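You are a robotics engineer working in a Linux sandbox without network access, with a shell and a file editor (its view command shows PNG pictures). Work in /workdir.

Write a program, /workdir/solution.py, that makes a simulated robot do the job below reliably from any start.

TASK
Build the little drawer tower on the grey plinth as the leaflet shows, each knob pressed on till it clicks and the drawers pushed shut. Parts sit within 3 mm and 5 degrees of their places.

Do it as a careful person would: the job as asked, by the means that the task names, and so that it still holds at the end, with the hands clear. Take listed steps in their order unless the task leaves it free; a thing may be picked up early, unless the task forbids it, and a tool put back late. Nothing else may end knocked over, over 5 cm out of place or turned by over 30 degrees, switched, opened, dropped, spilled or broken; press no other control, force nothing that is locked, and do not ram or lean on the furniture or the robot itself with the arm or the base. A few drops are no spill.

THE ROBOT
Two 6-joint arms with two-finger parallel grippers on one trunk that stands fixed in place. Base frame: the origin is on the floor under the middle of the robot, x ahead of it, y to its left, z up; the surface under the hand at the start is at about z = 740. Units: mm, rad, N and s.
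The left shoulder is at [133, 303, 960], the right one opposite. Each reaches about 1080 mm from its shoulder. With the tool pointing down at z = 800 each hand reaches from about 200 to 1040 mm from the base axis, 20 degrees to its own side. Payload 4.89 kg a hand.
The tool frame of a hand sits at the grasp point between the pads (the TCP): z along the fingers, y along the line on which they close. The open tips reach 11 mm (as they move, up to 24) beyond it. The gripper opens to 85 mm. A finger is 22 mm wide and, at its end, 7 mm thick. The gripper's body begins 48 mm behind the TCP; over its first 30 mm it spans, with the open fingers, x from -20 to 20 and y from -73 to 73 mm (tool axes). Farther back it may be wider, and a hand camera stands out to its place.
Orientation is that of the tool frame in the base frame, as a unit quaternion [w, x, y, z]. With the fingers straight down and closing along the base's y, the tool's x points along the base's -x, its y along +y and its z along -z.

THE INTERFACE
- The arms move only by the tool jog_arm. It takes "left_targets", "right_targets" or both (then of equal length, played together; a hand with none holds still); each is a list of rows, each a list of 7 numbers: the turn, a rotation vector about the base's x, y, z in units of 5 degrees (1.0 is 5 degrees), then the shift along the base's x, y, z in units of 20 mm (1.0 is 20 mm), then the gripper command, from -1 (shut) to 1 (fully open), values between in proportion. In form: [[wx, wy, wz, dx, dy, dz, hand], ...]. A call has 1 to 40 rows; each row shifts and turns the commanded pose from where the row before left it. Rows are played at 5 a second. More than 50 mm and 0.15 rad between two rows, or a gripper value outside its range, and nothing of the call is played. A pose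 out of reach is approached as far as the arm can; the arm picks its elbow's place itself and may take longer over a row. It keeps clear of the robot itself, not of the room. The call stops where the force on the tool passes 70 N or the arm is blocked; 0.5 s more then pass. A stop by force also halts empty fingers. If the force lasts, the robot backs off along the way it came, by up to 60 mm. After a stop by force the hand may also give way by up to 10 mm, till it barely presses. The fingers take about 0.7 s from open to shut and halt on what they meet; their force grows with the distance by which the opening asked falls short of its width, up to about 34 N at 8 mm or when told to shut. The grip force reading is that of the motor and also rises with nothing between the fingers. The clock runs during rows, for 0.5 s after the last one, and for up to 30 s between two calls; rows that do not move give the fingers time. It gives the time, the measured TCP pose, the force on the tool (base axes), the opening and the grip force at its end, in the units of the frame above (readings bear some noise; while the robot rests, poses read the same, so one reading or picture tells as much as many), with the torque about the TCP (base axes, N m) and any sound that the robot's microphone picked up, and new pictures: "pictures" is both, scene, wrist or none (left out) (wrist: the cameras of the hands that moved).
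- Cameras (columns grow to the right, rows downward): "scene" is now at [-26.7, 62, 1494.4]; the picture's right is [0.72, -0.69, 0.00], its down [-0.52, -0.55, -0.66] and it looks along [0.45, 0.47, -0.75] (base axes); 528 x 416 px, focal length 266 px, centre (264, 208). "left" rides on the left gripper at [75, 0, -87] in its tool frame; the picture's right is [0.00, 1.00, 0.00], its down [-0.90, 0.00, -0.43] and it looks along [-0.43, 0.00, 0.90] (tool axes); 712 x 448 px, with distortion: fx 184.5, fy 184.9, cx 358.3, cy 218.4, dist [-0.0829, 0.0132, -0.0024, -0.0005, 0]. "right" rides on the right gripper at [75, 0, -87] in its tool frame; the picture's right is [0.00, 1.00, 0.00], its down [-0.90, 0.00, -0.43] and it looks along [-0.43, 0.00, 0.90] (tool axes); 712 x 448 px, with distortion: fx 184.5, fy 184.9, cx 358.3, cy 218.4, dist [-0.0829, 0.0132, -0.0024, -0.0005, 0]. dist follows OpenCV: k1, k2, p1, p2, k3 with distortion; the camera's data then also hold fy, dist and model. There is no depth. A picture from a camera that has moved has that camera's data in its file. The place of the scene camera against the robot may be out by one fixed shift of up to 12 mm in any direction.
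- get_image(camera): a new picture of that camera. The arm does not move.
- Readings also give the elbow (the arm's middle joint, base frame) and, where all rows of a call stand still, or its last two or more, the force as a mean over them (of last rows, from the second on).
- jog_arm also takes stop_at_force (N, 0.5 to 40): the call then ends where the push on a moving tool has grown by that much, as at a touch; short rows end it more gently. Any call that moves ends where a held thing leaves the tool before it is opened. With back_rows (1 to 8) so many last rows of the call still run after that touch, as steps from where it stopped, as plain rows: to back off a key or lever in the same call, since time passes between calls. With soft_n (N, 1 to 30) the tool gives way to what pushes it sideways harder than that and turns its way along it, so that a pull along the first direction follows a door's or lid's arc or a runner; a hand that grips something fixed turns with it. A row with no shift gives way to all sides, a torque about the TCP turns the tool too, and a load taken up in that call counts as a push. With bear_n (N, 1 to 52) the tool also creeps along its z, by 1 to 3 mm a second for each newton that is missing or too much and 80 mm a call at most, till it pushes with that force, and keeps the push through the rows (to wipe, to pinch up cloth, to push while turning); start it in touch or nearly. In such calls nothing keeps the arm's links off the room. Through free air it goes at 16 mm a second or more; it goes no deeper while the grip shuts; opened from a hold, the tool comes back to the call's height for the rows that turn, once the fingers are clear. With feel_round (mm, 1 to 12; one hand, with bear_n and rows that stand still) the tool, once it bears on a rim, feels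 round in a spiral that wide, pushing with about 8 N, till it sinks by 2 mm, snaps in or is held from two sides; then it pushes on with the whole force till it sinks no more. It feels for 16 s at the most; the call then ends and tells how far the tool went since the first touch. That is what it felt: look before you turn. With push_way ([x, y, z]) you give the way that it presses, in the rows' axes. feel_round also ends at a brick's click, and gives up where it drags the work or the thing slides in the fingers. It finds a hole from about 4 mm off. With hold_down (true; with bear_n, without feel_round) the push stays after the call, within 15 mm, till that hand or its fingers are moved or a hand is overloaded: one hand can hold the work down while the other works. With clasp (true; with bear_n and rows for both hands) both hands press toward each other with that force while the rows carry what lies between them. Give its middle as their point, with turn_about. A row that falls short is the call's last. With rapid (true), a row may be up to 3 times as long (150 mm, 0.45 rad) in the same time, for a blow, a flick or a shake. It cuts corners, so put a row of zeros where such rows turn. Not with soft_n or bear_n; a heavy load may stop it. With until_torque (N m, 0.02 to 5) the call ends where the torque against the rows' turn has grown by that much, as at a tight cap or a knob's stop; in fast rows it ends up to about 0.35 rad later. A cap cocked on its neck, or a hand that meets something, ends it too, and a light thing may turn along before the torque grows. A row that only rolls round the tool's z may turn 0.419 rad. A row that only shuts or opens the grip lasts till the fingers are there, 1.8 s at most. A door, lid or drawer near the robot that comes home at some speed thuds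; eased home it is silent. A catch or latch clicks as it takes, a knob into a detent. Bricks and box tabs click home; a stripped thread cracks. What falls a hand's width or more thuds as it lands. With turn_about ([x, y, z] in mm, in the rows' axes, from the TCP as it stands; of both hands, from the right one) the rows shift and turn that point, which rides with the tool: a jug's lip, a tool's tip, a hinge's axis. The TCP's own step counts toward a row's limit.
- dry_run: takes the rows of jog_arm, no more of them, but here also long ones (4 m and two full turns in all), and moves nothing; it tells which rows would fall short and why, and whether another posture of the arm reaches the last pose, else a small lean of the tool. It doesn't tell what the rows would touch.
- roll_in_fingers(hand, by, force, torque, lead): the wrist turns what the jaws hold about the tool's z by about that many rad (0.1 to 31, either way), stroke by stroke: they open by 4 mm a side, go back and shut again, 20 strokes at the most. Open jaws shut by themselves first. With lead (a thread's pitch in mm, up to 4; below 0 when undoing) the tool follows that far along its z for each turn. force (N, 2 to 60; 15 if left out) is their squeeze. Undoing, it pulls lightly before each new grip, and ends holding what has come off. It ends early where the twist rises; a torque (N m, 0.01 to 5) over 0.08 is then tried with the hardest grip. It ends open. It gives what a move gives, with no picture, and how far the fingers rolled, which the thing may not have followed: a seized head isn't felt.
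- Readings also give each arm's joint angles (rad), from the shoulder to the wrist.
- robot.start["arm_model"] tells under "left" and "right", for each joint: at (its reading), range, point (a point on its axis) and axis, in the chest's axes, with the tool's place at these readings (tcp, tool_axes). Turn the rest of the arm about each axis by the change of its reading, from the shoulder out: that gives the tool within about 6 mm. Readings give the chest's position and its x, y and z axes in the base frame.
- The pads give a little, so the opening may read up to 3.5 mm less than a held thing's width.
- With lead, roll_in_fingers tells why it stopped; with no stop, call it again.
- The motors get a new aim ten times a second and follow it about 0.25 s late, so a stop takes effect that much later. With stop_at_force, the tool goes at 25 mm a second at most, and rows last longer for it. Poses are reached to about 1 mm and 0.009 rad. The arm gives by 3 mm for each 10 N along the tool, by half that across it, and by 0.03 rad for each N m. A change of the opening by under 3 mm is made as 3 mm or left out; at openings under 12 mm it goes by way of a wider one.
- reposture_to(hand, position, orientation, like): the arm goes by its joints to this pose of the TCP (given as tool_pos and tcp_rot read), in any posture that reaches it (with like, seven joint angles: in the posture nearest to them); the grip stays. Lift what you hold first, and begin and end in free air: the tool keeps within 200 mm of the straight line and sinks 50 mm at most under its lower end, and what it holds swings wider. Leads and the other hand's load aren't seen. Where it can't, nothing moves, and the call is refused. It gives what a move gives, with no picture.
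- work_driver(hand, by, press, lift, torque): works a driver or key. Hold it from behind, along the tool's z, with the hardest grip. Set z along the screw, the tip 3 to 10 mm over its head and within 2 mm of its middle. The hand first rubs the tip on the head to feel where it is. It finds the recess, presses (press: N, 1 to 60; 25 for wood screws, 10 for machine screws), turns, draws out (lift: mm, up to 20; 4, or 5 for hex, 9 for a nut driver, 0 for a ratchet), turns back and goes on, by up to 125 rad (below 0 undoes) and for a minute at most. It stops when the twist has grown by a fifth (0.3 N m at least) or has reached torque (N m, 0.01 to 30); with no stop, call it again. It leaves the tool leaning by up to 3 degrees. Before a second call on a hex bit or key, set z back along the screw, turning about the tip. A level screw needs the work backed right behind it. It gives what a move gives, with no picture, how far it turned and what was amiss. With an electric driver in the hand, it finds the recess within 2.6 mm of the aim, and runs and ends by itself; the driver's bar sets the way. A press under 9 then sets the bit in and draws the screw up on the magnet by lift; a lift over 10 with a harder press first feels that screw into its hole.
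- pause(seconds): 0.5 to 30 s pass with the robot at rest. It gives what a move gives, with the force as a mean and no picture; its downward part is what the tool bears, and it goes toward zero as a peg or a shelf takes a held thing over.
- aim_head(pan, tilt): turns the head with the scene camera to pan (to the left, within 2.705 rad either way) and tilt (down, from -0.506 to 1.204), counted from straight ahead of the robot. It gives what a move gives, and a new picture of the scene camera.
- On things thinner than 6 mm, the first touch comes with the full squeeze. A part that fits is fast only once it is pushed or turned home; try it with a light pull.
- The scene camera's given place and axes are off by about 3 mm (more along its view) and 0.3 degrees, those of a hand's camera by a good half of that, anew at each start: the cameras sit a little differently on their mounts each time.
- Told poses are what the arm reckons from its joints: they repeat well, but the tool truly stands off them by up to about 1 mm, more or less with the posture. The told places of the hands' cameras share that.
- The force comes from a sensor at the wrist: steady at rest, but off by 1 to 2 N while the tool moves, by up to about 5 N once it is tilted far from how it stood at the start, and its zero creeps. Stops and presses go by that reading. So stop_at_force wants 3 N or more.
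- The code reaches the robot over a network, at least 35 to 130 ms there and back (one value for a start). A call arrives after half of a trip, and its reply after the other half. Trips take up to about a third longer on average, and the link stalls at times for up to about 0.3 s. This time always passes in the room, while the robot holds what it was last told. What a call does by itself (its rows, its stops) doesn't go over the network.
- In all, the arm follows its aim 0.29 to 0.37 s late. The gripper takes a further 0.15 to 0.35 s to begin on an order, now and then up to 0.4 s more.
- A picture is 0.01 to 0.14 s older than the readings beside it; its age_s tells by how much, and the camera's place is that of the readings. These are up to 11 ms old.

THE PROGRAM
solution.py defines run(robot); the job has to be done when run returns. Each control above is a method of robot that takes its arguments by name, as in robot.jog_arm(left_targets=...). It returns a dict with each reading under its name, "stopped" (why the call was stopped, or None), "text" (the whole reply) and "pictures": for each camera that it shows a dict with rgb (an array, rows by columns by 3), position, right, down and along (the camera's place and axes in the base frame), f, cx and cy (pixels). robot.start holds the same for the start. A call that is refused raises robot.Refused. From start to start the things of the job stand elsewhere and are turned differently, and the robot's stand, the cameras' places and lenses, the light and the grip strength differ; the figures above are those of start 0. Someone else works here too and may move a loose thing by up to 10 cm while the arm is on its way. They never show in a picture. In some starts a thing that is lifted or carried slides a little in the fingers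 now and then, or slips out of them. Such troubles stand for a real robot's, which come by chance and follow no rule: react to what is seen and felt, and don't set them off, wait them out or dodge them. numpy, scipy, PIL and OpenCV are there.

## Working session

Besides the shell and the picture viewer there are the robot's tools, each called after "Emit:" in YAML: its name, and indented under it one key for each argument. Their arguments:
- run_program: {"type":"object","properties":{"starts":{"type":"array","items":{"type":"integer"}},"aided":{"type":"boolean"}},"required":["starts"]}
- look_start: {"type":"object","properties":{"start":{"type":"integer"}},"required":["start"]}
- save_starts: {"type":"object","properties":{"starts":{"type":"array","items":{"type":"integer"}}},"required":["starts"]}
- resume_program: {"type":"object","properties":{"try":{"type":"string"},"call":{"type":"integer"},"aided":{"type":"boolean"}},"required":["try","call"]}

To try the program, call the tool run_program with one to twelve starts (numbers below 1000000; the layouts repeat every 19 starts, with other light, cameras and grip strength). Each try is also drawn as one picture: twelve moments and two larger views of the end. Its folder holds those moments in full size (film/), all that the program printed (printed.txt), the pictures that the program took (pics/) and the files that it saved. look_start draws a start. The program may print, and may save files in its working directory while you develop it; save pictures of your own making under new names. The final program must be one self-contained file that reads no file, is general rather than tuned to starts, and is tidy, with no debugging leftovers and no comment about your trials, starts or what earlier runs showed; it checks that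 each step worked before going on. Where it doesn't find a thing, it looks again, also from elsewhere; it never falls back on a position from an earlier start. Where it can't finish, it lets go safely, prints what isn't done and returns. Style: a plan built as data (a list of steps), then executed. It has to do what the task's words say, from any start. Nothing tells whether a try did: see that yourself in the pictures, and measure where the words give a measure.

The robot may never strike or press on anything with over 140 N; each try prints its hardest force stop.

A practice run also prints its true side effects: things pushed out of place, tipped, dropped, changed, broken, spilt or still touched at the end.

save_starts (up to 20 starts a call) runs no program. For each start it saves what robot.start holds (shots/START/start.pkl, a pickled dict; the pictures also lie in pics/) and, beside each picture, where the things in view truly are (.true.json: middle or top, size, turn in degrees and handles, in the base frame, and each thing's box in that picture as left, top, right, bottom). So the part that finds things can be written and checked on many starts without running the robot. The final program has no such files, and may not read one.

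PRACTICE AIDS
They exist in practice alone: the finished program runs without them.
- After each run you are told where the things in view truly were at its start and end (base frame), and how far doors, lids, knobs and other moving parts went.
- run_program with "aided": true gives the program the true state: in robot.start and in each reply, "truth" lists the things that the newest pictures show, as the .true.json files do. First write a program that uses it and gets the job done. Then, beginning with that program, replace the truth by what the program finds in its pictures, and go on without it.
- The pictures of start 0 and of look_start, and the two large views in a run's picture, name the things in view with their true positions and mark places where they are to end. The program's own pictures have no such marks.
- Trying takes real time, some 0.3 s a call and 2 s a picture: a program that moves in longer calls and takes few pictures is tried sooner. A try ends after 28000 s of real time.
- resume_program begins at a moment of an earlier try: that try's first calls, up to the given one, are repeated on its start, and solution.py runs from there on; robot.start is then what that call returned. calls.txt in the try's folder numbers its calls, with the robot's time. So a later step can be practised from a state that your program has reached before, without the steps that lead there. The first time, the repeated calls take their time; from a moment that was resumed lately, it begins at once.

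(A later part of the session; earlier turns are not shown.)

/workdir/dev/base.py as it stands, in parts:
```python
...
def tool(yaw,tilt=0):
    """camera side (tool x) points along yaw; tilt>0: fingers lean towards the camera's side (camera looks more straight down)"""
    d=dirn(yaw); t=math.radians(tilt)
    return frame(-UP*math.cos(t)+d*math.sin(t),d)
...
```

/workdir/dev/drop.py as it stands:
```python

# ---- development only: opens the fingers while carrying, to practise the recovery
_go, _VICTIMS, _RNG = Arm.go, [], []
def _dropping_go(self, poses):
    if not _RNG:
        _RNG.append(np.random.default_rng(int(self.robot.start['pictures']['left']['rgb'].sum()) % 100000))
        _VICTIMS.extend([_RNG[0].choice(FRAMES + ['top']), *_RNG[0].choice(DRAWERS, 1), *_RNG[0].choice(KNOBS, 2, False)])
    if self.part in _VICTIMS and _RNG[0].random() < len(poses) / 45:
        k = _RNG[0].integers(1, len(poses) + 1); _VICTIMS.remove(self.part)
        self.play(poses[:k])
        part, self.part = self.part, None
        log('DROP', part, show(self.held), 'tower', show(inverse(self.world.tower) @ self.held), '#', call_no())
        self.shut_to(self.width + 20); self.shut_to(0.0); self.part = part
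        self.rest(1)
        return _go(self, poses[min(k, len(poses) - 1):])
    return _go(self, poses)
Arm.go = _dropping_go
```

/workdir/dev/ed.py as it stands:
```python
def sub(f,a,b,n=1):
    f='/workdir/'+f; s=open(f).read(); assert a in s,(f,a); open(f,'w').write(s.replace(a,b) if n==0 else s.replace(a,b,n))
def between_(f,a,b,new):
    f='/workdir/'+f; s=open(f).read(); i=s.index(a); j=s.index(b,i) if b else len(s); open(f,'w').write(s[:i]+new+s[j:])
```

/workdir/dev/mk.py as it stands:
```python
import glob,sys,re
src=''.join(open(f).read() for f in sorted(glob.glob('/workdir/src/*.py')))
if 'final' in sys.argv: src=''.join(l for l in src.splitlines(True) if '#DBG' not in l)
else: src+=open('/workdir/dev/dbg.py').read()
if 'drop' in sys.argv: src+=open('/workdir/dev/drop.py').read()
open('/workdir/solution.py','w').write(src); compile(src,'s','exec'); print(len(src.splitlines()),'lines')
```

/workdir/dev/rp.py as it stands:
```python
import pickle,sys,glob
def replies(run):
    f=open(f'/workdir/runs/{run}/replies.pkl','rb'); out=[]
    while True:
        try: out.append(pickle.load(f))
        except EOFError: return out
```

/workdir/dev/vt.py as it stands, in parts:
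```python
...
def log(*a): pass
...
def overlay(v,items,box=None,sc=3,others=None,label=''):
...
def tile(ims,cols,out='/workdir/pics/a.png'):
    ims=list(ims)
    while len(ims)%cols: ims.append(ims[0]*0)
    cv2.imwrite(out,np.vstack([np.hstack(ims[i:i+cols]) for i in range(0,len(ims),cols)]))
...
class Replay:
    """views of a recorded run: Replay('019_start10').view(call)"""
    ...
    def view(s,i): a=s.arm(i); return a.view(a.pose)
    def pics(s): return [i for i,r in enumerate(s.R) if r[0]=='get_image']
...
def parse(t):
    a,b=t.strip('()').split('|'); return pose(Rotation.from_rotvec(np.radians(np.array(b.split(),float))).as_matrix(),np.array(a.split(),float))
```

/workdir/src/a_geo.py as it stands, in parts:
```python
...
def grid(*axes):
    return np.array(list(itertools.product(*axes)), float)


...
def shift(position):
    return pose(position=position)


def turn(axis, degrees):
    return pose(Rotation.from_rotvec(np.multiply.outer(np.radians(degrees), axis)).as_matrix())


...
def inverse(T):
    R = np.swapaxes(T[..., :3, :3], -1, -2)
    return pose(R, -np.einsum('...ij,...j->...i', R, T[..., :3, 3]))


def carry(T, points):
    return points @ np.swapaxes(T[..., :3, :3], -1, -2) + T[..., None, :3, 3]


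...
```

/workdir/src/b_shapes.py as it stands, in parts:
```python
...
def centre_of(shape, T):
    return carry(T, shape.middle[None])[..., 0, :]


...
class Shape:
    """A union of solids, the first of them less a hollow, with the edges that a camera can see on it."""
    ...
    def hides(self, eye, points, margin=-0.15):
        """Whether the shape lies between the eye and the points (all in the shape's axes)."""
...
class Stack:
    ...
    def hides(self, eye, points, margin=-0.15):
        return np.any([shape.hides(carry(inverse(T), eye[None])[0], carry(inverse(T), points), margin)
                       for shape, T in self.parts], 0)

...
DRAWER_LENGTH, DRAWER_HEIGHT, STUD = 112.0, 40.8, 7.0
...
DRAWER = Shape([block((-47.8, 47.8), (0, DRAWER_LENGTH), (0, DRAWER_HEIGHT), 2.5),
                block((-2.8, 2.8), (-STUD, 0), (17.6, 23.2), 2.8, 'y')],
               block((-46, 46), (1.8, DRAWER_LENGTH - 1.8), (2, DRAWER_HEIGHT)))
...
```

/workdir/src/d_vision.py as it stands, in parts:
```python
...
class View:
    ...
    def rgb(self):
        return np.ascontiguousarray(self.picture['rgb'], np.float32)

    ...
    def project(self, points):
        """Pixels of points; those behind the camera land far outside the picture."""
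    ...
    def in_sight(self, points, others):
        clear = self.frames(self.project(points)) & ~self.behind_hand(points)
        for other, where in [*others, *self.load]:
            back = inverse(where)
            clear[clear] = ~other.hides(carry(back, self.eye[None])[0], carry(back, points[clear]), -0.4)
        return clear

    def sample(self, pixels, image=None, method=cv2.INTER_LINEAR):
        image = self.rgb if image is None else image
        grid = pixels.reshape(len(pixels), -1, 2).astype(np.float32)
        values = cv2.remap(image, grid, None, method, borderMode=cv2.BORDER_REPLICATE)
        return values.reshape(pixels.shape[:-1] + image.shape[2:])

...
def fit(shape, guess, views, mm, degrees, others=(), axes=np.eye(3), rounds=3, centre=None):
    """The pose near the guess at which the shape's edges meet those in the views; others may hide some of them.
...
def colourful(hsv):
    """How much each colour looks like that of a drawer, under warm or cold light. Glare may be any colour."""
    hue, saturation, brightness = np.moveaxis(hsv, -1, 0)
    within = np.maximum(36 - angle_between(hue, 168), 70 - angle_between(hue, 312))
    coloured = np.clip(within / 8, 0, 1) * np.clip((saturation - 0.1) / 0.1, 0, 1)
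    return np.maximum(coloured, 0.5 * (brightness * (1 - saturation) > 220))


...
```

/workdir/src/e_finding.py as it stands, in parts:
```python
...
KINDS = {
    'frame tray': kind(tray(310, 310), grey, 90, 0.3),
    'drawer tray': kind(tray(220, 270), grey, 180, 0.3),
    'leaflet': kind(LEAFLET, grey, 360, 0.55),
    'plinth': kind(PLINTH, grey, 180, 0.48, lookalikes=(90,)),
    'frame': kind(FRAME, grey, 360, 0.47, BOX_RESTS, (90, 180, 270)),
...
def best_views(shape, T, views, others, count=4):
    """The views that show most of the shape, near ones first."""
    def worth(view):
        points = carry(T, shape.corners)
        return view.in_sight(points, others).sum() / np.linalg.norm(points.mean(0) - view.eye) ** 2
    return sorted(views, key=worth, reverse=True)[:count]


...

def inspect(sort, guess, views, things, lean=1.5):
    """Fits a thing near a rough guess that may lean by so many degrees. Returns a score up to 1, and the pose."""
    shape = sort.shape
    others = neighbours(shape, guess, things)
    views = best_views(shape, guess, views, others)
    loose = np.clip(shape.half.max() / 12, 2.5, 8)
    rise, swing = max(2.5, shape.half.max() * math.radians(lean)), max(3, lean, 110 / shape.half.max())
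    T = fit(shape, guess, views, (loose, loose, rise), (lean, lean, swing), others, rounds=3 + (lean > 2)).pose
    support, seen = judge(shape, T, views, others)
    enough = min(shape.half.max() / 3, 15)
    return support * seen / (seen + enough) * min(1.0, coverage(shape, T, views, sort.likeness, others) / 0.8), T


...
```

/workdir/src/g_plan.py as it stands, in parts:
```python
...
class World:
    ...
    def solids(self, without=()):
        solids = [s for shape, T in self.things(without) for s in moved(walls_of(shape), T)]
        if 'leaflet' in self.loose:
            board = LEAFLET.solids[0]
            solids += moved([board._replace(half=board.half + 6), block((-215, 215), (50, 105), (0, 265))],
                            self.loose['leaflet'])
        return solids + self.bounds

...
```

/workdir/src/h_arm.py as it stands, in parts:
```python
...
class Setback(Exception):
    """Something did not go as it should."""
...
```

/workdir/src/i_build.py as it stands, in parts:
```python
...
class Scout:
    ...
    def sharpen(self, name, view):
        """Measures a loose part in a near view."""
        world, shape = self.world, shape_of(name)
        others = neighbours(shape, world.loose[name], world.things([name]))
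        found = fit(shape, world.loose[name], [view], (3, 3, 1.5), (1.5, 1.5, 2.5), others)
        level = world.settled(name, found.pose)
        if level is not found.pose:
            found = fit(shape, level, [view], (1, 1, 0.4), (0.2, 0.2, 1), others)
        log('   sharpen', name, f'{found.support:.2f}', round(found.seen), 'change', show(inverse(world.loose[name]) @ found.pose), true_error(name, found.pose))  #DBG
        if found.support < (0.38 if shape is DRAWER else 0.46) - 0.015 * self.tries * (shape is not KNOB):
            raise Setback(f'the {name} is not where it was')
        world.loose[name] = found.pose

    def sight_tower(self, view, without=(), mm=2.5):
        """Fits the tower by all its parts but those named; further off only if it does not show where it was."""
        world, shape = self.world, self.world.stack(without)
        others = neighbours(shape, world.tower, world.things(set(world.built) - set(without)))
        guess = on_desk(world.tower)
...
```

```bash
cd /workdir; cat > dev/t39.py <<'E'
exec(open('/workdir/dev/vt.py').read())
cases=[('028_start41',170,195,'(702.4 176.0 739.8|-3.8 0.4 176.0)',0),('028_start45',177,185,'(705.2 -29.7 751.9|-0.5 2.6 -116.7)',0),
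('028_start50',119,146,'(645.4 -11.3 761.7|-5.2 12.0 -139.8)',0),('028_start50',119,146,'(662.8 33.3 746.4|27.1 11.6 35.5)',1),('028_start50',119,146,'(524.7 174.8 739.1|1.9 -7.7 -137.2)',0),
('028_start50',231,239,'(841.2 219.1 739.2|-2.7 0.1 102.3)',1),('028_start54',150,190,'(537.8 248.2 749.6|-2.6 -2.0 35.6)',0)]
about=shift(DRAWER_LENGTH*Y)@turn(Z,180)
def studded(T,views):
    spots=carry(T,grid([-1,1],[-3,-4.5],[19.4,21.4])); out=[]
    for v in views:
        s=spots[v.in_sight(spots,[(DRAWER,T)][:0])]
        eye=carry(inverse(T),v.eye[None])[0]
        far=carry(inverse(T),v.eye+(s-v.eye)*3)
        BOX=Shape(DRAWER.solids[:1])
        s=s[~BOX.hides(eye,far,1.0)] if len(s) else s
        if len(s): out+=list(colourful(v.sample(v.project(s),v.hsv,cv2.INTER_NEAREST)))
    return np.mean(out) if out else -1,len(out)
ims=[]
for run,a,b,p,wrong in cases:
    r=Replay(run); ps=[i for i in r.pics() if a<i<b]; 
    if run=='028_start54':
        n=int([l for l in open(f'/workdir/runs/{run}/log.txt') if 'drawer slipped' in l][0].split()[1]); ps=[i for i in r.pics() if i>n][:3]
    views=[r.view(i) for i in ps]; T=parse(p); T=T@about if wrong else T
    res=[]
    for P in (T,T@about):
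        s,F=inspect(KINDS['drawer'],P,views,[]); res.append((round(s,3),studded(F,best_views(DRAWER,F,views,[],6))))
    print(run,len(views),res)
    v=best_views(DRAWER,T,views,[])[0]; ims.append(overlay(v,[(DRAWER,T)],others=[(DRAWER,shift(1e4*X))],sc=2) if 0 else overlay(v,[],box=tuple(np.r_[(c:=np.clip(v.project(centre_of(DRAWER,T)[None])[0],[70,60],[640,388]).astype(int))-[70,60],c+[70,60]]),sc=3))
tile(ims,4)
E
OMP_NUM_THREADS=1 python dev/t39.py
```

```text
028_start41 11 [(np.float64(0.452), (np.float64(1.0), 8)), (np.float64(0.459), (np.float64(0.6629037857055664), 12))]
028_start45 3 [(np.float64(0.648), (np.float64(1.0), 4)), (np.float64(0.646), (np.float64(0.085235595703125), 8))]
028_start50 12 [(np.float64(0.519), (np.float64(1.0), 16)), (np.float64(0.51), (np.float64(0.6395800759394964), 12))]
028_start50 12 [(np.float64(0.572), (np.float64(1.0), 24)), (np.float64(0.534), (-1, 0))]
028_start50 12 [(np.float64(0.438), (-1, 0)), (np.float64(0.43), (np.float64(1.0), 8))]
028_start50 3 [(np.float64(0.452), (np.float64(0.7980747222900391), 12)), (np.float64(0.453), (-1, 0))]
028_start54 3 [(np.float64(0.554), (-1, 0)), (np.float64(0.554), (-1, 0))]
```

View /workdir/pics/a.png

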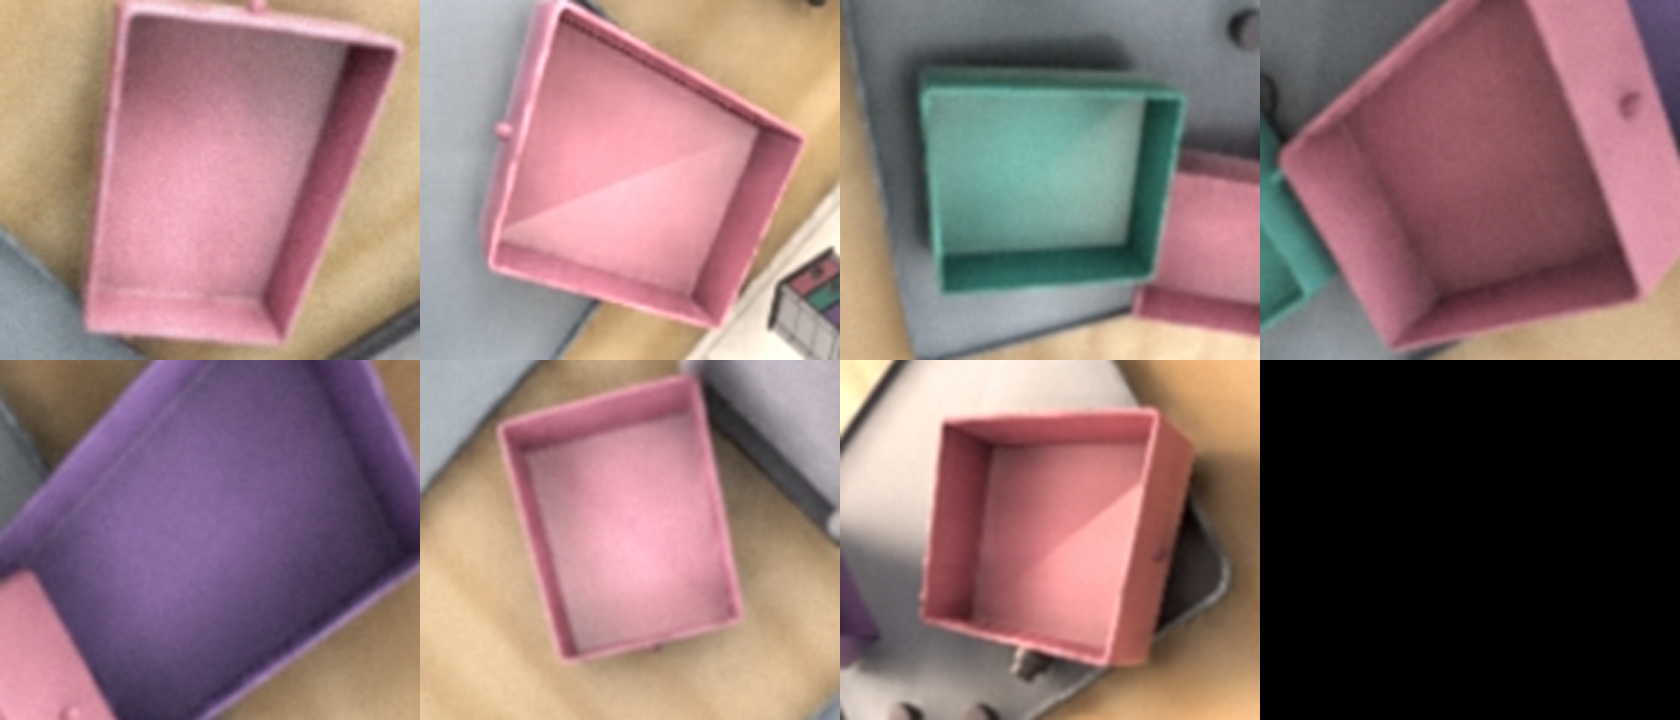

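```bash
cd /workdir; cat > dev/t40.py <<'E'
exec(open('/workdir/dev/vt.py').read())
import re
STUDS=Shape(DRAWER.solids[1:],piece=5.0)
ims=[]
for run in sorted(glob.glob('/workdir/runs/028_*')):
    run=run.split('/')[-1]; r=None; L=open(f'/workdir/runs/{run}/log.txt').read().split('\n')
    for i,l in enumerate(L):
        m=re.match(r'  take (\w+ drawer) (\w+) \S+ grip (\(.*\)) # (\d+)',l)
        if not m or 'sharpen' not in L[i+1] or 'width' not in L[i+2]: continue
        r=r or Replay(run); n=int(m[4]); grip=parse(m[3])
        ps=[p for p in r.pics() if p>n and r.R[p][1]['camera']==m[2]]
        v=r.view(ps[0]); v2=r.view(ps[1])
        T=v2.tool@inverse(grip)
        T=fit(DRAWER,T,[v],2,1.5).pose
        f=fit(STUDS,T,[v],1.0,0.1,[(Shape(DRAWER.solids[:1],DRAWER.hollow),T)])
        print(run,m[1],n,'flat' if T[2,1]>-0.7 else 'stand',L[i+1].split('yaw')[-1],round(f.support,2),round(f.seen,1))
        if T[2,1]>-0.7:
            c=np.clip(v.project(carry(T,np.array([[0,-3,20.4]])))[0],[50,40],[660,405]).astype(int)
            ims.append(overlay(v,[],box=tuple(np.r_[c-[50,40],c+[50,40]]),sc=3,label=f'{run[-2:]} {n} {f.support:.2f}'))
tile(ims,5)
E
OMP_NUM_THREADS=1 python dev/t40.py
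```

```text
028_start41 teal drawer 107 stand  -0.2] 0.51 2.8
028_start41 teal drawer 122 stand  0.7] 0.4 2.7
028_start41 pink drawer 157 stand  -0.6] 0.52 2.9
028_start41 pink drawer 195 flat  0.2] 0.46 3.3
028_start42 teal drawer 103 stand  0.3] 0.61 2.9
028_start42 pink drawer 129 stand  -0.0] 0.61 2.9
028_start42 purple drawer 156 stand  0.2] 0.59 2.9
028_start42 purple drawer 177 stand  -0.6] 0.59 2.8
028_start42 purple drawer 191 stand  -0.1] 0.64 2.9
028_start45 teal drawer 105 stand  -0.2] 0.7 2.9
028_start45 teal drawer 120 stand  -0.3] 0.75 2.0
028_start45 pink drawer 164 stand  0.1] 0.57 2.9
028_start45 pink drawer 183 flat  0.0] 0.6 3.3
028_start45 purple drawer 239 stand  -0.2] 0.58 2.9
028_start50 teal drawer 108 stand  -0.2] 0.54 2.9
028_start50 teal drawer 146 flat  -1.1] 0.28 3.2
028_start50 pink drawer 180 flat  178.6] 0.24 3.2
028_start50 pink drawer 239 flat  179.9] 0.19 3.3
028_start50 purple drawer 331 flat  0.1] 0.37 3.3
028_start54 teal drawer 123 stand  0.6] 0.63 2.9
028_start54 pink drawer 149 stand  -0.4] 0.55 3.3
028_start54 pink drawer 187 flat  -0.8] 0.39 3.0
028_start54 purple drawer 217 stand  -0.6] 0.57 3.3
```

View /workdir/pics/a.png

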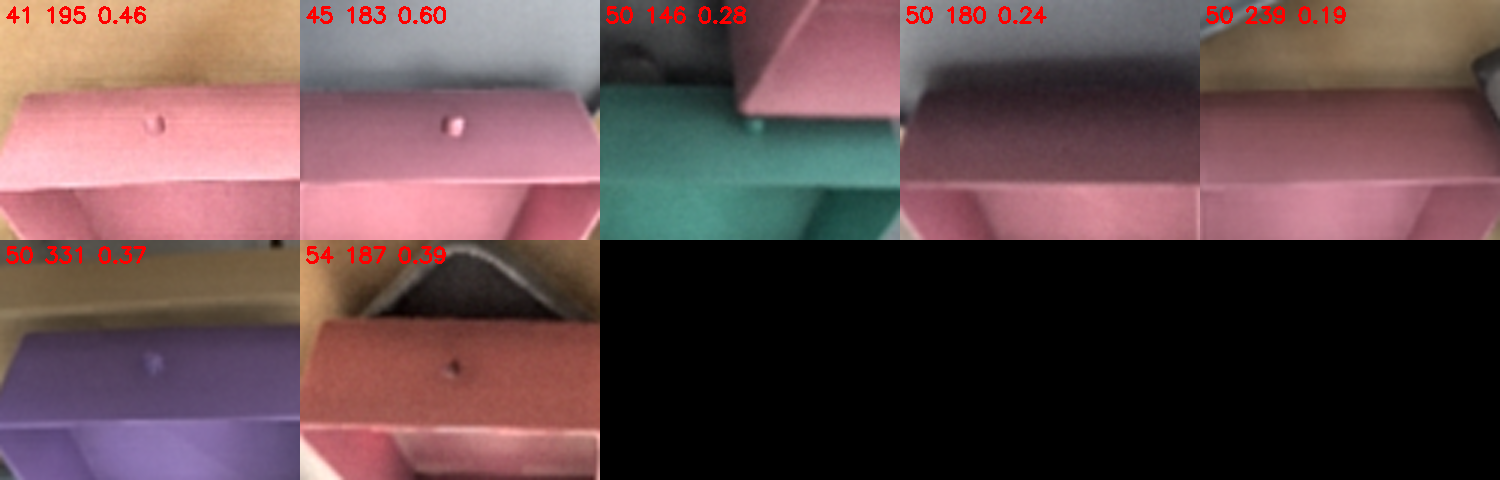

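```bash
cd /workdir; cat > dev/t40.py <<'E'
exec(open('/workdir/dev/vt.py').read())
import re
def bump(T,view):
    level=np.log(view.rgb.sum(-1)+60)
    relief=np.abs(cv2.GaussianBlur(level,(0,0),1.3)-cv2.GaussianBlur(level,(0,0),3))
    spots=grid(range(-5,6),(-5,-3,-1),range(16,26))
    return [view.sample(view.project(carry(T,spots+x*X)),relief).max() for x in (0,-15,15,-30,30)]
for run in sorted(glob.glob('/workdir/runs/02[78]_*')):
    run=run.split('/')[-1]; r=None; L=open(f'/workdir/runs/{run}/log.txt').read().split('\n')
    for i,l in enumerate(L):
        m=re.match(r'  take (\w+ drawer) (\w+) \S+ grip (\(.*\)) # (\d+)',l)
        if not m or 'sharpen' not in L[i+1] or 'width' not in L[i+2]: continue
        r=r or Replay(run); n=int(m[4]); grip=parse(m[3])
        ps=[p for p in r.pics() if p>n and r.R[p][1]['camera']==m[2]]
        v=r.view(ps[0]); v2=r.view(ps[1])
        T=v2.tool@inverse(grip)
        T=fit(DRAWER,T,[v],2,1.5).pose
        b=np.array(bump(T,v))*100
        print(run,m[1],n,'flat' if T[2,1]>-0.7 else 'stand',L[i+1].split('yaw')[-1],b, round(b[0]/np.median(b[1:]),1))
E
OMP_NUM_THREADS=1 python dev/t40.py | awk '{print}' | grep -E "flat|stand" | sort -k5,5 | cut -c1-110 | head -60
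```

```text
028_start41 pink drawer 195 flat  0.2] [11.17  2.32  2.18  1.78  1.63] 5.6
028_start45 pink drawer 183 flat  0.0] [24.16  1.04  1.18  0.96  1.14] 22.2
028_start50 pink drawer 180 flat  178.6] [1.81 2.63 2.23 1.61 2.29] 0.8
028_start50 pink drawer 239 flat  179.9] [1.16 1.67 1.41 4.92 1.74] 0.7
028_start50 purple drawer 331 flat  0.1] [11.79  1.74  1.82  1.88  1.5 ] 6.6
028_start50 teal drawer 146 flat  -1.1] [21.19 18.9   3.74 18.54  1.72] 1.9
028_start54 pink drawer 187 flat  -0.8] [17.22  1.84  2.15  1.61  1.59] 10.0
027_start57 pink drawer 179 stand  0.2] [31.61  1.09  1.09  1.02  1.05] 29.6
027_start57 purple drawer 214 stand  -0.2] [27.12  1.12  0.67  0.95  1.42] 26.2
027_start57 teal drawer 153 stand  0.4] [33.47  1.37  1.36  1.57  1.13] 24.6
027_start61 pink drawer 144 stand  0.5] [24.34  0.68  0.6   0.72  0.61] 37.8
027_start61 purple drawer 205 stand  0.4] [27.64  0.25  0.96  0.84  0.55] 39.8
027_start61 teal drawer 103 stand  0.7] [20.89  0.73  0.77  1.11  1.1 ] 22.3
027_start66 pink drawer 153 stand  -0.1] [32.18  0.77  0.86  0.81  0.81] 39.8
027_start66 purple drawer 181 stand  0.9] [32.18  0.75  1.2   0.72  0.79] 41.9
027_start66 teal drawer 116 stand  0.3] [25.36  0.58  0.44  0.92  0.56] 44.5
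027_start67 pink drawer 132 stand  -0.6] [23.65  0.56  0.75  0.8   0.46] 36.2
027_start67 purple drawer 159 stand  -0.9] [37.03  0.86  0.82  1.78  0.61] 43.9
027_start67 teal drawer 105 stand  -0.3] [36.26  1.29  1.19  2.78  0.9 ] 29.2
027_start69 pink drawer 164 stand  -0.6] [23.82  0.68  0.71  0.85  0.96] 30.6
027_start69 purple drawer 191 stand  -0.2] [26.34  1.23  1.4   1.51  1.09] 20.0
027_start69 teal drawer 124 stand  -0.4] [28.32  1.23  1.19  1.85  1.15] 23.4
027_start70 pink drawer 114 stand  -0.1] [21.47  0.5   0.92  0.41  0.67] 36.6
027_start70 purple drawer 149 stand  0.1] [22.49  0.58  0.74  0.82  0.64] 32.7
027_start70 teal drawer 177 stand  0.2] [24.28 23.1  22.8  35.36 22.93] 1.1
027_start74 pink drawer 141 stand  -0.2] [18.59  0.37  0.6   0.48  0.7 ] 34.3
027_start74 purple drawer 168 stand  -0.2] [21.55  0.53  1.16  0.58  0.81] 31.1
027_start74 teal drawer 106 stand  -0.2] [24.59  0.4   1.3   1.    0.99] 24.8
027_start75 pink drawer 151 stand  0.7] [23.88  0.7   1.27  0.51  0.52] 39.1
027_start75 purple drawer 178 stand  0.1] [27.77  0.7   1.37  0.74  0.54] 38.4
027_start75 teal drawer 106 stand  -0.1] [13.76  0.48  0.85  0.55  0.54] 25.1
027_start75 teal drawer 122 stand  -0.0] [28.89  1.25  0.9   1.29  0.75] 26.8
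028_start41 pink drawer 157 stand  -0.6] [27.49  0.97  1.14  0.95  0.73] 28.6
028_start41 teal drawer 107 stand  -0.2] [35.97 10.03  5.13  1.67 15.27] 4.7
028_start41 teal drawer 122 stand  0.7] [31.29 13.47 33.03  9.04 23.65] 1.7
028_start42 pink drawer 129 stand  -0.0] [27.09  0.85  1.55  1.67  0.78] 22.6
028_start42 purple drawer 156 stand  0.2] [32.62  0.69  0.82  1.04  0.81] 40.1
028_start42 purple drawer 177 stand  -0.6] [7.94 0.71 0.86 0.77 0.63] 10.7
028_start42 purple drawer 191 stand  -0.1] [23.6   1.28  0.85  1.43  0.68] 22.1
028_start42 teal drawer 103 stand  0.3] [25.2   0.92  1.01  1.49  2.4 ] 20.2
028_start45 pink drawer 164 stand  0.1] [20.79  0.49  0.34  0.53  0.33] 49.6
028_start45 purple drawer 239 stand  -0.2] [29.36  0.84  0.9   0.62  0.81] 35.7
028_start45 teal drawer 105 stand  -0.2] [36.31  1.13  3.32  5.73  0.66] 16.3
028_start45 teal drawer 120 stand  -0.3] [31.43  8.31 32.76 10.32 25.75] 1.7
028_start50 teal drawer 108 stand  -0.2] [26.37  0.85  1.47  0.88  1.13] 26.3
028_start54 pink drawer 149 stand  -0.4] [32.53  1.37  1.23  1.58  1.11] 25.0
028_start54 purple drawer 217 stand  -0.6] [40.04  1.74  1.11  1.84  1.17] 27.6
028_start54 teal drawer 123 stand  0.6] [37.9   1.09  1.5   1.7   0.59] 29.3
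```

```bash
cd /workdir/dev; cat > e1.py <<'E'
from ed import *
sub('src/e_finding.py','''def inspect(sort, guess''','''def lacks_stud(T, view):
    """Whether a near view shows a plain face where the stud of a drawer that lies at this pose should be."""
    level = np.log(view.rgb.sum(-1) + 60)
    relief = np.abs(cv2.GaussianBlur(level, (0, 0), 1.3) - cv2.GaussianBlur(level, (0, 0), 3))
    spots = carry(T, grid(range(-5, 6), (-5, -3, -1), range(16, 26)))
    return (T[2, 1] > -0.7 and view.in_sight(spots, [(DRAWER, T)]).mean() > 0.3
            and view.sample(view.project(spots), relief).max() < 0.04)


def inspect(sort, guess''')
sub('src/i_build.py','''            raise Setback(f'the {name} is not where it was')
        world.loose[name] = found.pose
''','''            raise Setback(f'the {name} is not where it was')
        world.loose[name] = found.pose
        if shape is DRAWER and lacks_stud(found.pose, view):
            world.loose[name] = found.pose @ shift(DRAWER_LENGTH * Y) @ turn(Z, 180)
            del self.doubts[name]
            raise Setback(f'the {name} lies the other way round')
''')
E
python e1.py; cd ..; sed -i 's/b=np.array(bump(T,v))\*100/b=np.array(bump(T,v))*100\n        if T[2,1]<-0.7: continue\n        print(lacks_stud(T,v), v.in_sight(carry(T, grid(range(-5, 6), (-5, -3, -1), range(16, 26))), [(DRAWER, T)]).mean())/; s/02\[78\]_/028_/' dev/t40.py; OMP_NUM_THREADS=1 python dev/t40.py | cut -c1-80; cat src/c_robot.py src/f_room.py
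```

```text
False 0.703030303030303
028_start41 pink drawer 195 flat  0.2] [11.17  2.32  2.18  1.78  1.63] 5.6
False 0.696969696969697
028_start45 pink drawer 183 flat  0.0] [24.16  1.04  1.18  0.96  1.14] 22.2
False 0.696969696969697
028_start50 teal drawer 146 flat  -1.1] [21.19 18.9   3.74 18.54  1.72] 1.9
True 0.703030303030303
028_start50 pink drawer 180 flat  178.6] [1.81 2.63 2.23 1.61 2.29] 0.8
True 0.696969696969697
028_start50 pink drawer 239 flat  179.9] [1.16 1.67 1.41 4.92 1.74] 0.7
False 0.706060606060606
028_start50 purple drawer 331 flat  0.1] [11.79  1.74  1.82  1.88  1.5 ] 6.6
False 0.7121212121212122
028_start54 pink drawer 187 flat  -0.8] [17.22  1.84  2.15  1.61  1.59] 10.0

# ---------------------------------------------------------------- the robot's build

UPPER_ARM, FOREARM, OFFSET, WRIST, HAND = 425.0, 392.0, 134.0, 100.0, 242.0
MOUNT = np.array([60.0, 420.0, 960.0])                # of the left arm; the right one is its mirror image
MIRROR = {'left': np.array([1.0, 1.0, 1.0]), 'right': np.array([1.0, -1.0, 1.0])}
LENS = np.array([75.0, 0.0, -87.0])                   # the hand camera in the tool's axes
FULL_OPENING = 85.0


def joints_for(side, T):
    """Joint angles for tool poses (NaN where out of reach), with the elbow up."""
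    z, x = T[..., :3, 2] * MIRROR[side], T[..., :3, 0] * MIRROR[side]
    d = T[..., :3, 3] * MIRROR[side] - HAND * z - MOUNT
    with np.errstate(invalid='ignore'):
        pan = np.arctan2(d[..., 1], d[..., 0]) + np.arcsin(OFFSET / np.hypot(d[..., 0], d[..., 1]))
        ahead = heading(np.degrees(pan))
        pitch = np.arctan2(-np.sum(z * ahead, -1), -z[..., 2])
        out, up = np.sum(d * ahead, -1) - WRIST * np.cos(pitch), d[..., 2] + WRIST * np.sin(pitch)
        elbow = np.arccos((out ** 2 + up ** 2 - UPPER_ARM ** 2 - FOREARM ** 2) / (2 * UPPER_ARM * FOREARM))
        lift = np.arctan2(out, up) - np.arctan2(FOREARM * np.sin(elbow), UPPER_ARM + FOREARM * np.cos(elbow))
        swing = np.arccos(np.clip(-np.sum(z * np.cross(Z, ahead), -1), -1, 1))
    link = ahead * np.cos(pitch)[..., None] - Z * np.sin(pitch)[..., None]
    roll = np.arctan2(np.sum(np.cross(z, link) * x, -1), -np.sum(link * x, -1))
    return np.stack([-pan, lift, elbow, lift + elbow - pitch, swing, roll], -1)


def posture(side, q):
    """The tool's pose and the arm's corners (shoulder, elbow twice, wrist three times) for joint angles."""
    pan, lift, elbow, bend, swing, roll = np.moveaxis(q, -1, 0)[..., None]
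    ahead = heading(np.degrees(-pan[..., 0]))
    across, pitch = np.cross(Z, ahead), lift + elbow - bend

    def lean(angle):
        return ahead * np.sin(angle) + Z * np.cos(angle)

    link = lean(pitch + math.pi / 2)
    corners = np.cumsum([MOUNT - 138 * across, UPPER_ARM * lean(lift), 131 * across, FOREARM * lean(lift + elbow),
                         -127 * across, WRIST * link], 0)
    z = -across * np.cos(swing) - lean(pitch) * np.sin(swing)
    x = -link * np.cos(roll) + np.cross(z, link) * np.sin(roll)
    m = MIRROR[side]
    return aim(z * m, x * m, (corners[-1] + HAND * z) * m), np.moveaxis(corners, 0, -2) * m


def fingertip(opening):
    """How far the tips reach beyond the TCP; the fingers swing on links."""
    return math.sqrt(57.5 ** 2 - (opening / 2 - 5.6) ** 2) - 33.0


@functools.lru_cache(64)
def pads(opening):
    """The two fingertips as a camera sees them: a dark pad on a lighter holder each."""
    tip = fingertip(opening) + 0.35
    return Shape([block((-10.8, 10.8), (s * (opening / 2 + inner), s * (opening / 2 + outer)), (tip - 37.2, tip))
                  for s in (-1, 1) for inner, outer in ((0.15, 1.45), (1.85, 6.85))], piece=7.0)


@functools.lru_cache(64)
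def hand_balls(opening):
    """The hand as balls (x, y, z, radius) in the tool's axes: the fingers, and the rest with the camera."""
    tip, half = fingertip(opening), opening / 2
    fingers = [(x, s * (half + 3.7), tip - back, 5.5) for s in (-1, 1) for x in (-7, 7) for back in (4, 14, 24)]
    rest = [(0, 0, -108, 41), (0, 0, -148, 41), (0, 0, -190, 42), (48, 0, -115, 16), (78, 0, -100, 22)]
    for s in (-1, 1):
        rest += [(-41, s * 6, z, 18) for z in (-94, -110)]
        rest += [(x, s * (half + 8), tip - 43, 11) for x in (-10, 10)]
        rest += [(0, s * (half + 10), tip - 30, 12), (0, s * (half + 22), tip - 49, 15),
                 (0, s * (half / 2 + 10), -52, 22), (0, s * (half / 2 + 38), -57, 17),
                 (0, s * 54, -76, 20), (0, s * 20, -76, 26)]
    return np.array(fingers, float), np.array(rest, float)



# ---------------------------------------------------------------- room to move

LOWEST = np.array([-2.2, -0.55, 0.2, -1.05, 0.55, -3.0])          # joint angles that keep the arm off itself
HIGHEST = np.array([2.2, 1.5, 2.72, 4.6, 2.5, 3.0])
LEVERS = np.array([650.0, 650.0, 500.0, 300.0, 270.0, 130.0])     # about how far a joint moves the hand for each rad
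TUCKED = np.array([-0.25, 1.8, 1.55, 1.57])                       # the middle joints of an arm that is drawn in
LINKS = [(0, 1, 62, 3), (1, 2, 70, 2), (2, 3, 50, 7), (3, 4, 58, 3), (4, 5, 58, 3)]     # corners, radius, balls
AMPLE, SAFE = 40.0, 14.0                                          # room that counts as plenty; room kept on the way


def capsule(a, b, radius):
    length = np.linalg.norm(b - a)
    return Solid(aim(b - a + 1e-6, np.array([0.6, 0.5, 0.4]), (a + b) / 2), radius + length / 2 * Z, radius)


def arm_solids(side, q, opening):
    T, corners = posture(side, q)
    hand = [capsule(*carry(T, np.array(ends, float)), radius) for ends, radius in (
        ([(0, 0, -HAND), (0, 0, -100)], 45), ([(-40, 0, -100), (78, 0, -100)], 30), ([(0, -45, -65), (0, 45, -65)], 28),
        *(([(0, s * (opening / 2 + 15), -35), (0, s * (opening / 2 + 4), 12)], 18) for s in (-1, 1)))]
    return hand + [capsule(corners[i], corners[j], radius + 10) for i, j, radius, _ in LINKS]


@functools.cache
def walls_of(shape):
    """The shape as plain solids."""
    if not shape.hollow:
        return shape.solids
    outer, inner = ([s.pose[:3, 3] - s.half, s.pose[:3, 3] + s.half] for s in (shape.solids[0], shape.hollow))
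    walls = [block(*[(outer[end][k], inner[end][k]) if k == axis else (outer[0][k], outer[1][k]) for k in range(3)])
             for axis in range(3) for end in (0, 1) if abs(outer[end][axis] - inner[end][axis]) > 0.5]
    return walls + shape.solids[1:]


@functools.cache
def skin(shape):
    """Points all over the box around the shape, closer together on its edges than on its faces."""
    faces, edges = (grid(*(np.linspace(-1, 1, 2 + int(2 * h / step)) for h in shape.half)) for step in (25, 11))
    points = [faces[np.sum(np.abs(faces) == 1, 1) == 1], edges[np.sum(np.abs(edges) == 1, 1) > 1]]
    return shape.middle + shape.half * np.vstack(points)


class Obstacles:
    def __init__(self, solids):
        poses, half, self.rounding = (np.array(column, np.float32) for column in zip(*solids))
        self.axes, self.centres = poses[:, :3, :3], poses[:, :3, 3]
        self.span = np.einsum('mij,mj->mi', np.abs(self.axes), half)
        self.core = np.maximum(half - self.rounding[:, None], 0)

    def gaps(self, points, radii=0.0):
        """The room between each ball and the nearest obstacle, at most AMPLE."""
        if points.size > 30000 and len(points) > 1:
            return np.concatenate([self.gaps(half, radii) for half in np.array_split(points, 2)])
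        flat = points.reshape(-1, 3).astype(np.float32)
        radii = np.broadcast_to(np.float32(radii), points.shape[:-1]).ravel()
        i, j = np.nonzero(flat[:, 2, None] - radii[:, None] < self.centres[:, 2] + self.span[:, 2] + AMPLE)
        for k in range(3):
            near = np.abs(flat[i, k] - self.centres[j, k]) < self.span[j, k] + radii[i] + AMPLE
            i, j = i[near], j[near]
        beyond = np.abs(np.einsum('ni,nij->nj', flat[i] - self.centres[j], self.axes[j])) - self.core[j]
        distance = np.linalg.norm(np.maximum(beyond, 0), axis=1) + np.minimum(beyond.max(1), 0)
        gaps = np.full(len(flat), AMPLE, np.float32)
        np.minimum.at(gaps, i, distance - self.rounding[j] - radii[i])
        return gaps.reshape(points.shape[:-1])


def ease(side, q):
    """How far postures are from the joints' limits and from touching the arm itself, roughly in rad."""
    T, corners = posture(side, np.nan_to_num(q))
    hand = carry(T, np.array([(0, 0, 0), (0, 0, -100), LENS]))

    def distance(a, b):
        a, along = a[..., None, :], (b - a)[..., None, :]
        s = np.clip(np.sum((hand - a) * along, -1) / np.sum(along ** 2, -1), 0, 1)
        return np.linalg.norm(hand - a - s[..., None] * along, axis=-1)

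    base = MOUNT * MIRROR[side]
    own = np.concatenate([distance(corners[..., 0, :], corners[..., 1, :]) - (220, 160, 160),
                          distance(base - 250 * Z, base + 60 * Z) - (260, 200, 200),
                          distance(corners[..., 2, :], corners[..., 3, :]) - (150, 135, 120)], -1)
    limits = np.concatenate([q - LOWEST, HIGHEST - q, 3.3 - q[..., 1:2] - q[..., 2:3], own / 100], -1)
    return np.nan_to_num(limits.min(-1), nan=-1.0)


def room(side, q, opening, obstacles):
    """The room around each ball of the fingers, and around each of the rest of the hand and the arm."""
    T, corners = posture(side, q)
    fingers, rest = hand_balls(opening)
    arm = [corners[..., i, :] * (1 - s) + corners[..., j, :] * s
           for i, j, _, count in LINKS for s in np.arange(1, count + 1) / count]
    points = np.concatenate([carry(T, fingers[:, :3]), carry(T, rest[:, :3]), np.stack(arm, -2)], -2)
    radii = np.concatenate([fingers[:, 3], rest[:, 3] + 1, [r + 10 for *_, r, count in LINKS for _ in range(count)]])
    gaps = obstacles.gaps(points, radii)
    return gaps[..., :len(fingers)], gaps[..., len(fingers):]


def strain(side, paths, opening, obstacles):
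    """A cost for each short path of tool poses: low with room and easy joints, infinite where it cannot be gone."""
    q = joints_for(side, paths)
    slack = ease(side, q).min(-1)
    good = (slack > 0) & (np.abs(np.diff(q, axis=-2)).max((-1, -2), initial=0) < 1.2)
    cost = np.full(good.shape, np.inf)
    if good.any():
        fingers, rest = (gaps.min(1) for gaps in room(side, q[good], opening, obstacles))
        tight = 0.5 * np.sum(np.exp(-np.abs(rest) / 7) - math.exp(-AMPLE / 7), 1) + 2 * np.exp(-fingers.min(1) / 3)
        cost[good] = np.where((fingers.min(1) > -1) & (rest.min(1) > 0), tight + 2 * np.exp(-slack[good] / 0.1), np.inf)
    return cost


def route(side, start, end, opening, obstacles, load=None):
    """Postures to pass between two postures, or None. load: points of what the hand holds, in the tool's axes."""
    def gaps(q):
        held = [] if load is None else [obstacles.gaps(carry(posture(side, q)[0], load))]
        return np.hstack([*room(side, q, opening, obstacles), *held])

    def length(a, b):
        return np.linalg.norm((a - b) * LEVERS, axis=-1)

    ends = np.array([start, end])
    given, slack = gaps(ends), min(ease(side, ends).min(), 0.02) - 0.02
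    given = (np.minimum(given, given.min(1, keepdims=True) + 16) + given.min(1, keepdims=True)) / 2

    def free(q):
        """Near its ends the way need not have more room than they give."""
        needed = np.minimum(np.min(given - 1.5 + 0.08 * length(q[:, None], ends)[..., None], 1), SAFE)
        return np.all(gaps(q) >= needed, 1) & (ease(side, q) >= slack)

    def passable(a, b):
        return free(np.linspace(a, b, 3 + int(length(a, b) / 22))).all()

    def cut_short(path):
        if len(path) < 3:
            return path
        far = next(k for k in range(len(path) - 1, 0, -1) if k == 1 or passable(path[0], path[k]))
        return path[:1] + cut_short(path[far:])

    if passable(start, end):
        return [start, end]
    for count, spread, stride in ((80, 60.0, np.inf), (400, 160.0, 400.0)):      # long strides are seldom free
        share = np.clip(CHANCE.uniform(-0.4, 1.4, (count, 1)), 0, 1)
        q = start + share * (end - start) + CHANCE.normal(size=(count, 6)) * spread * CHANCE.random((count, 1)) / LEVERS
        raised = joints_for(side, shift(CHANCE.uniform(0, 150 + spread, (count, 1)) * Z) @ posture(side, q)[0])
        q[:, 1:5] += np.minimum(CHANCE.uniform(0, 1.4, (count, 1)), 1) * (TUCKED - q[:, 1:5])
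        q = np.vstack([raised[np.isfinite(raised).all(1)], q[::3]])
        nodes = np.vstack([ends, q[free(q)]])
        lengths, known = length(nodes[:, None], nodes), set()
        lengths += 80 + lengths ** 2 / stride
        for _ in range(count * 3):
            before = dijkstra(lengths, indices=1, return_predecessors=True)[1]
            path = [0]
            while path[-1] not in (1, -9999):
                path.append(before[path[-1]])
            if path[-1] != 1:
                break
            for i, j in set(zip(path, path[1:])) - known:
                if not passable(nodes[i], nodes[j]):
                    lengths[i, j] = lengths[j, i] = np.inf
                    break
                known.add((i, j))
            else:
                return cut_short(list(nodes[path]))
    return None
```

```bash
cd /workdir; python dev/mk.py; cp -r src dev/src_bak_029; grep -c DROP solution.py
```

```text
2127 lines
0
```

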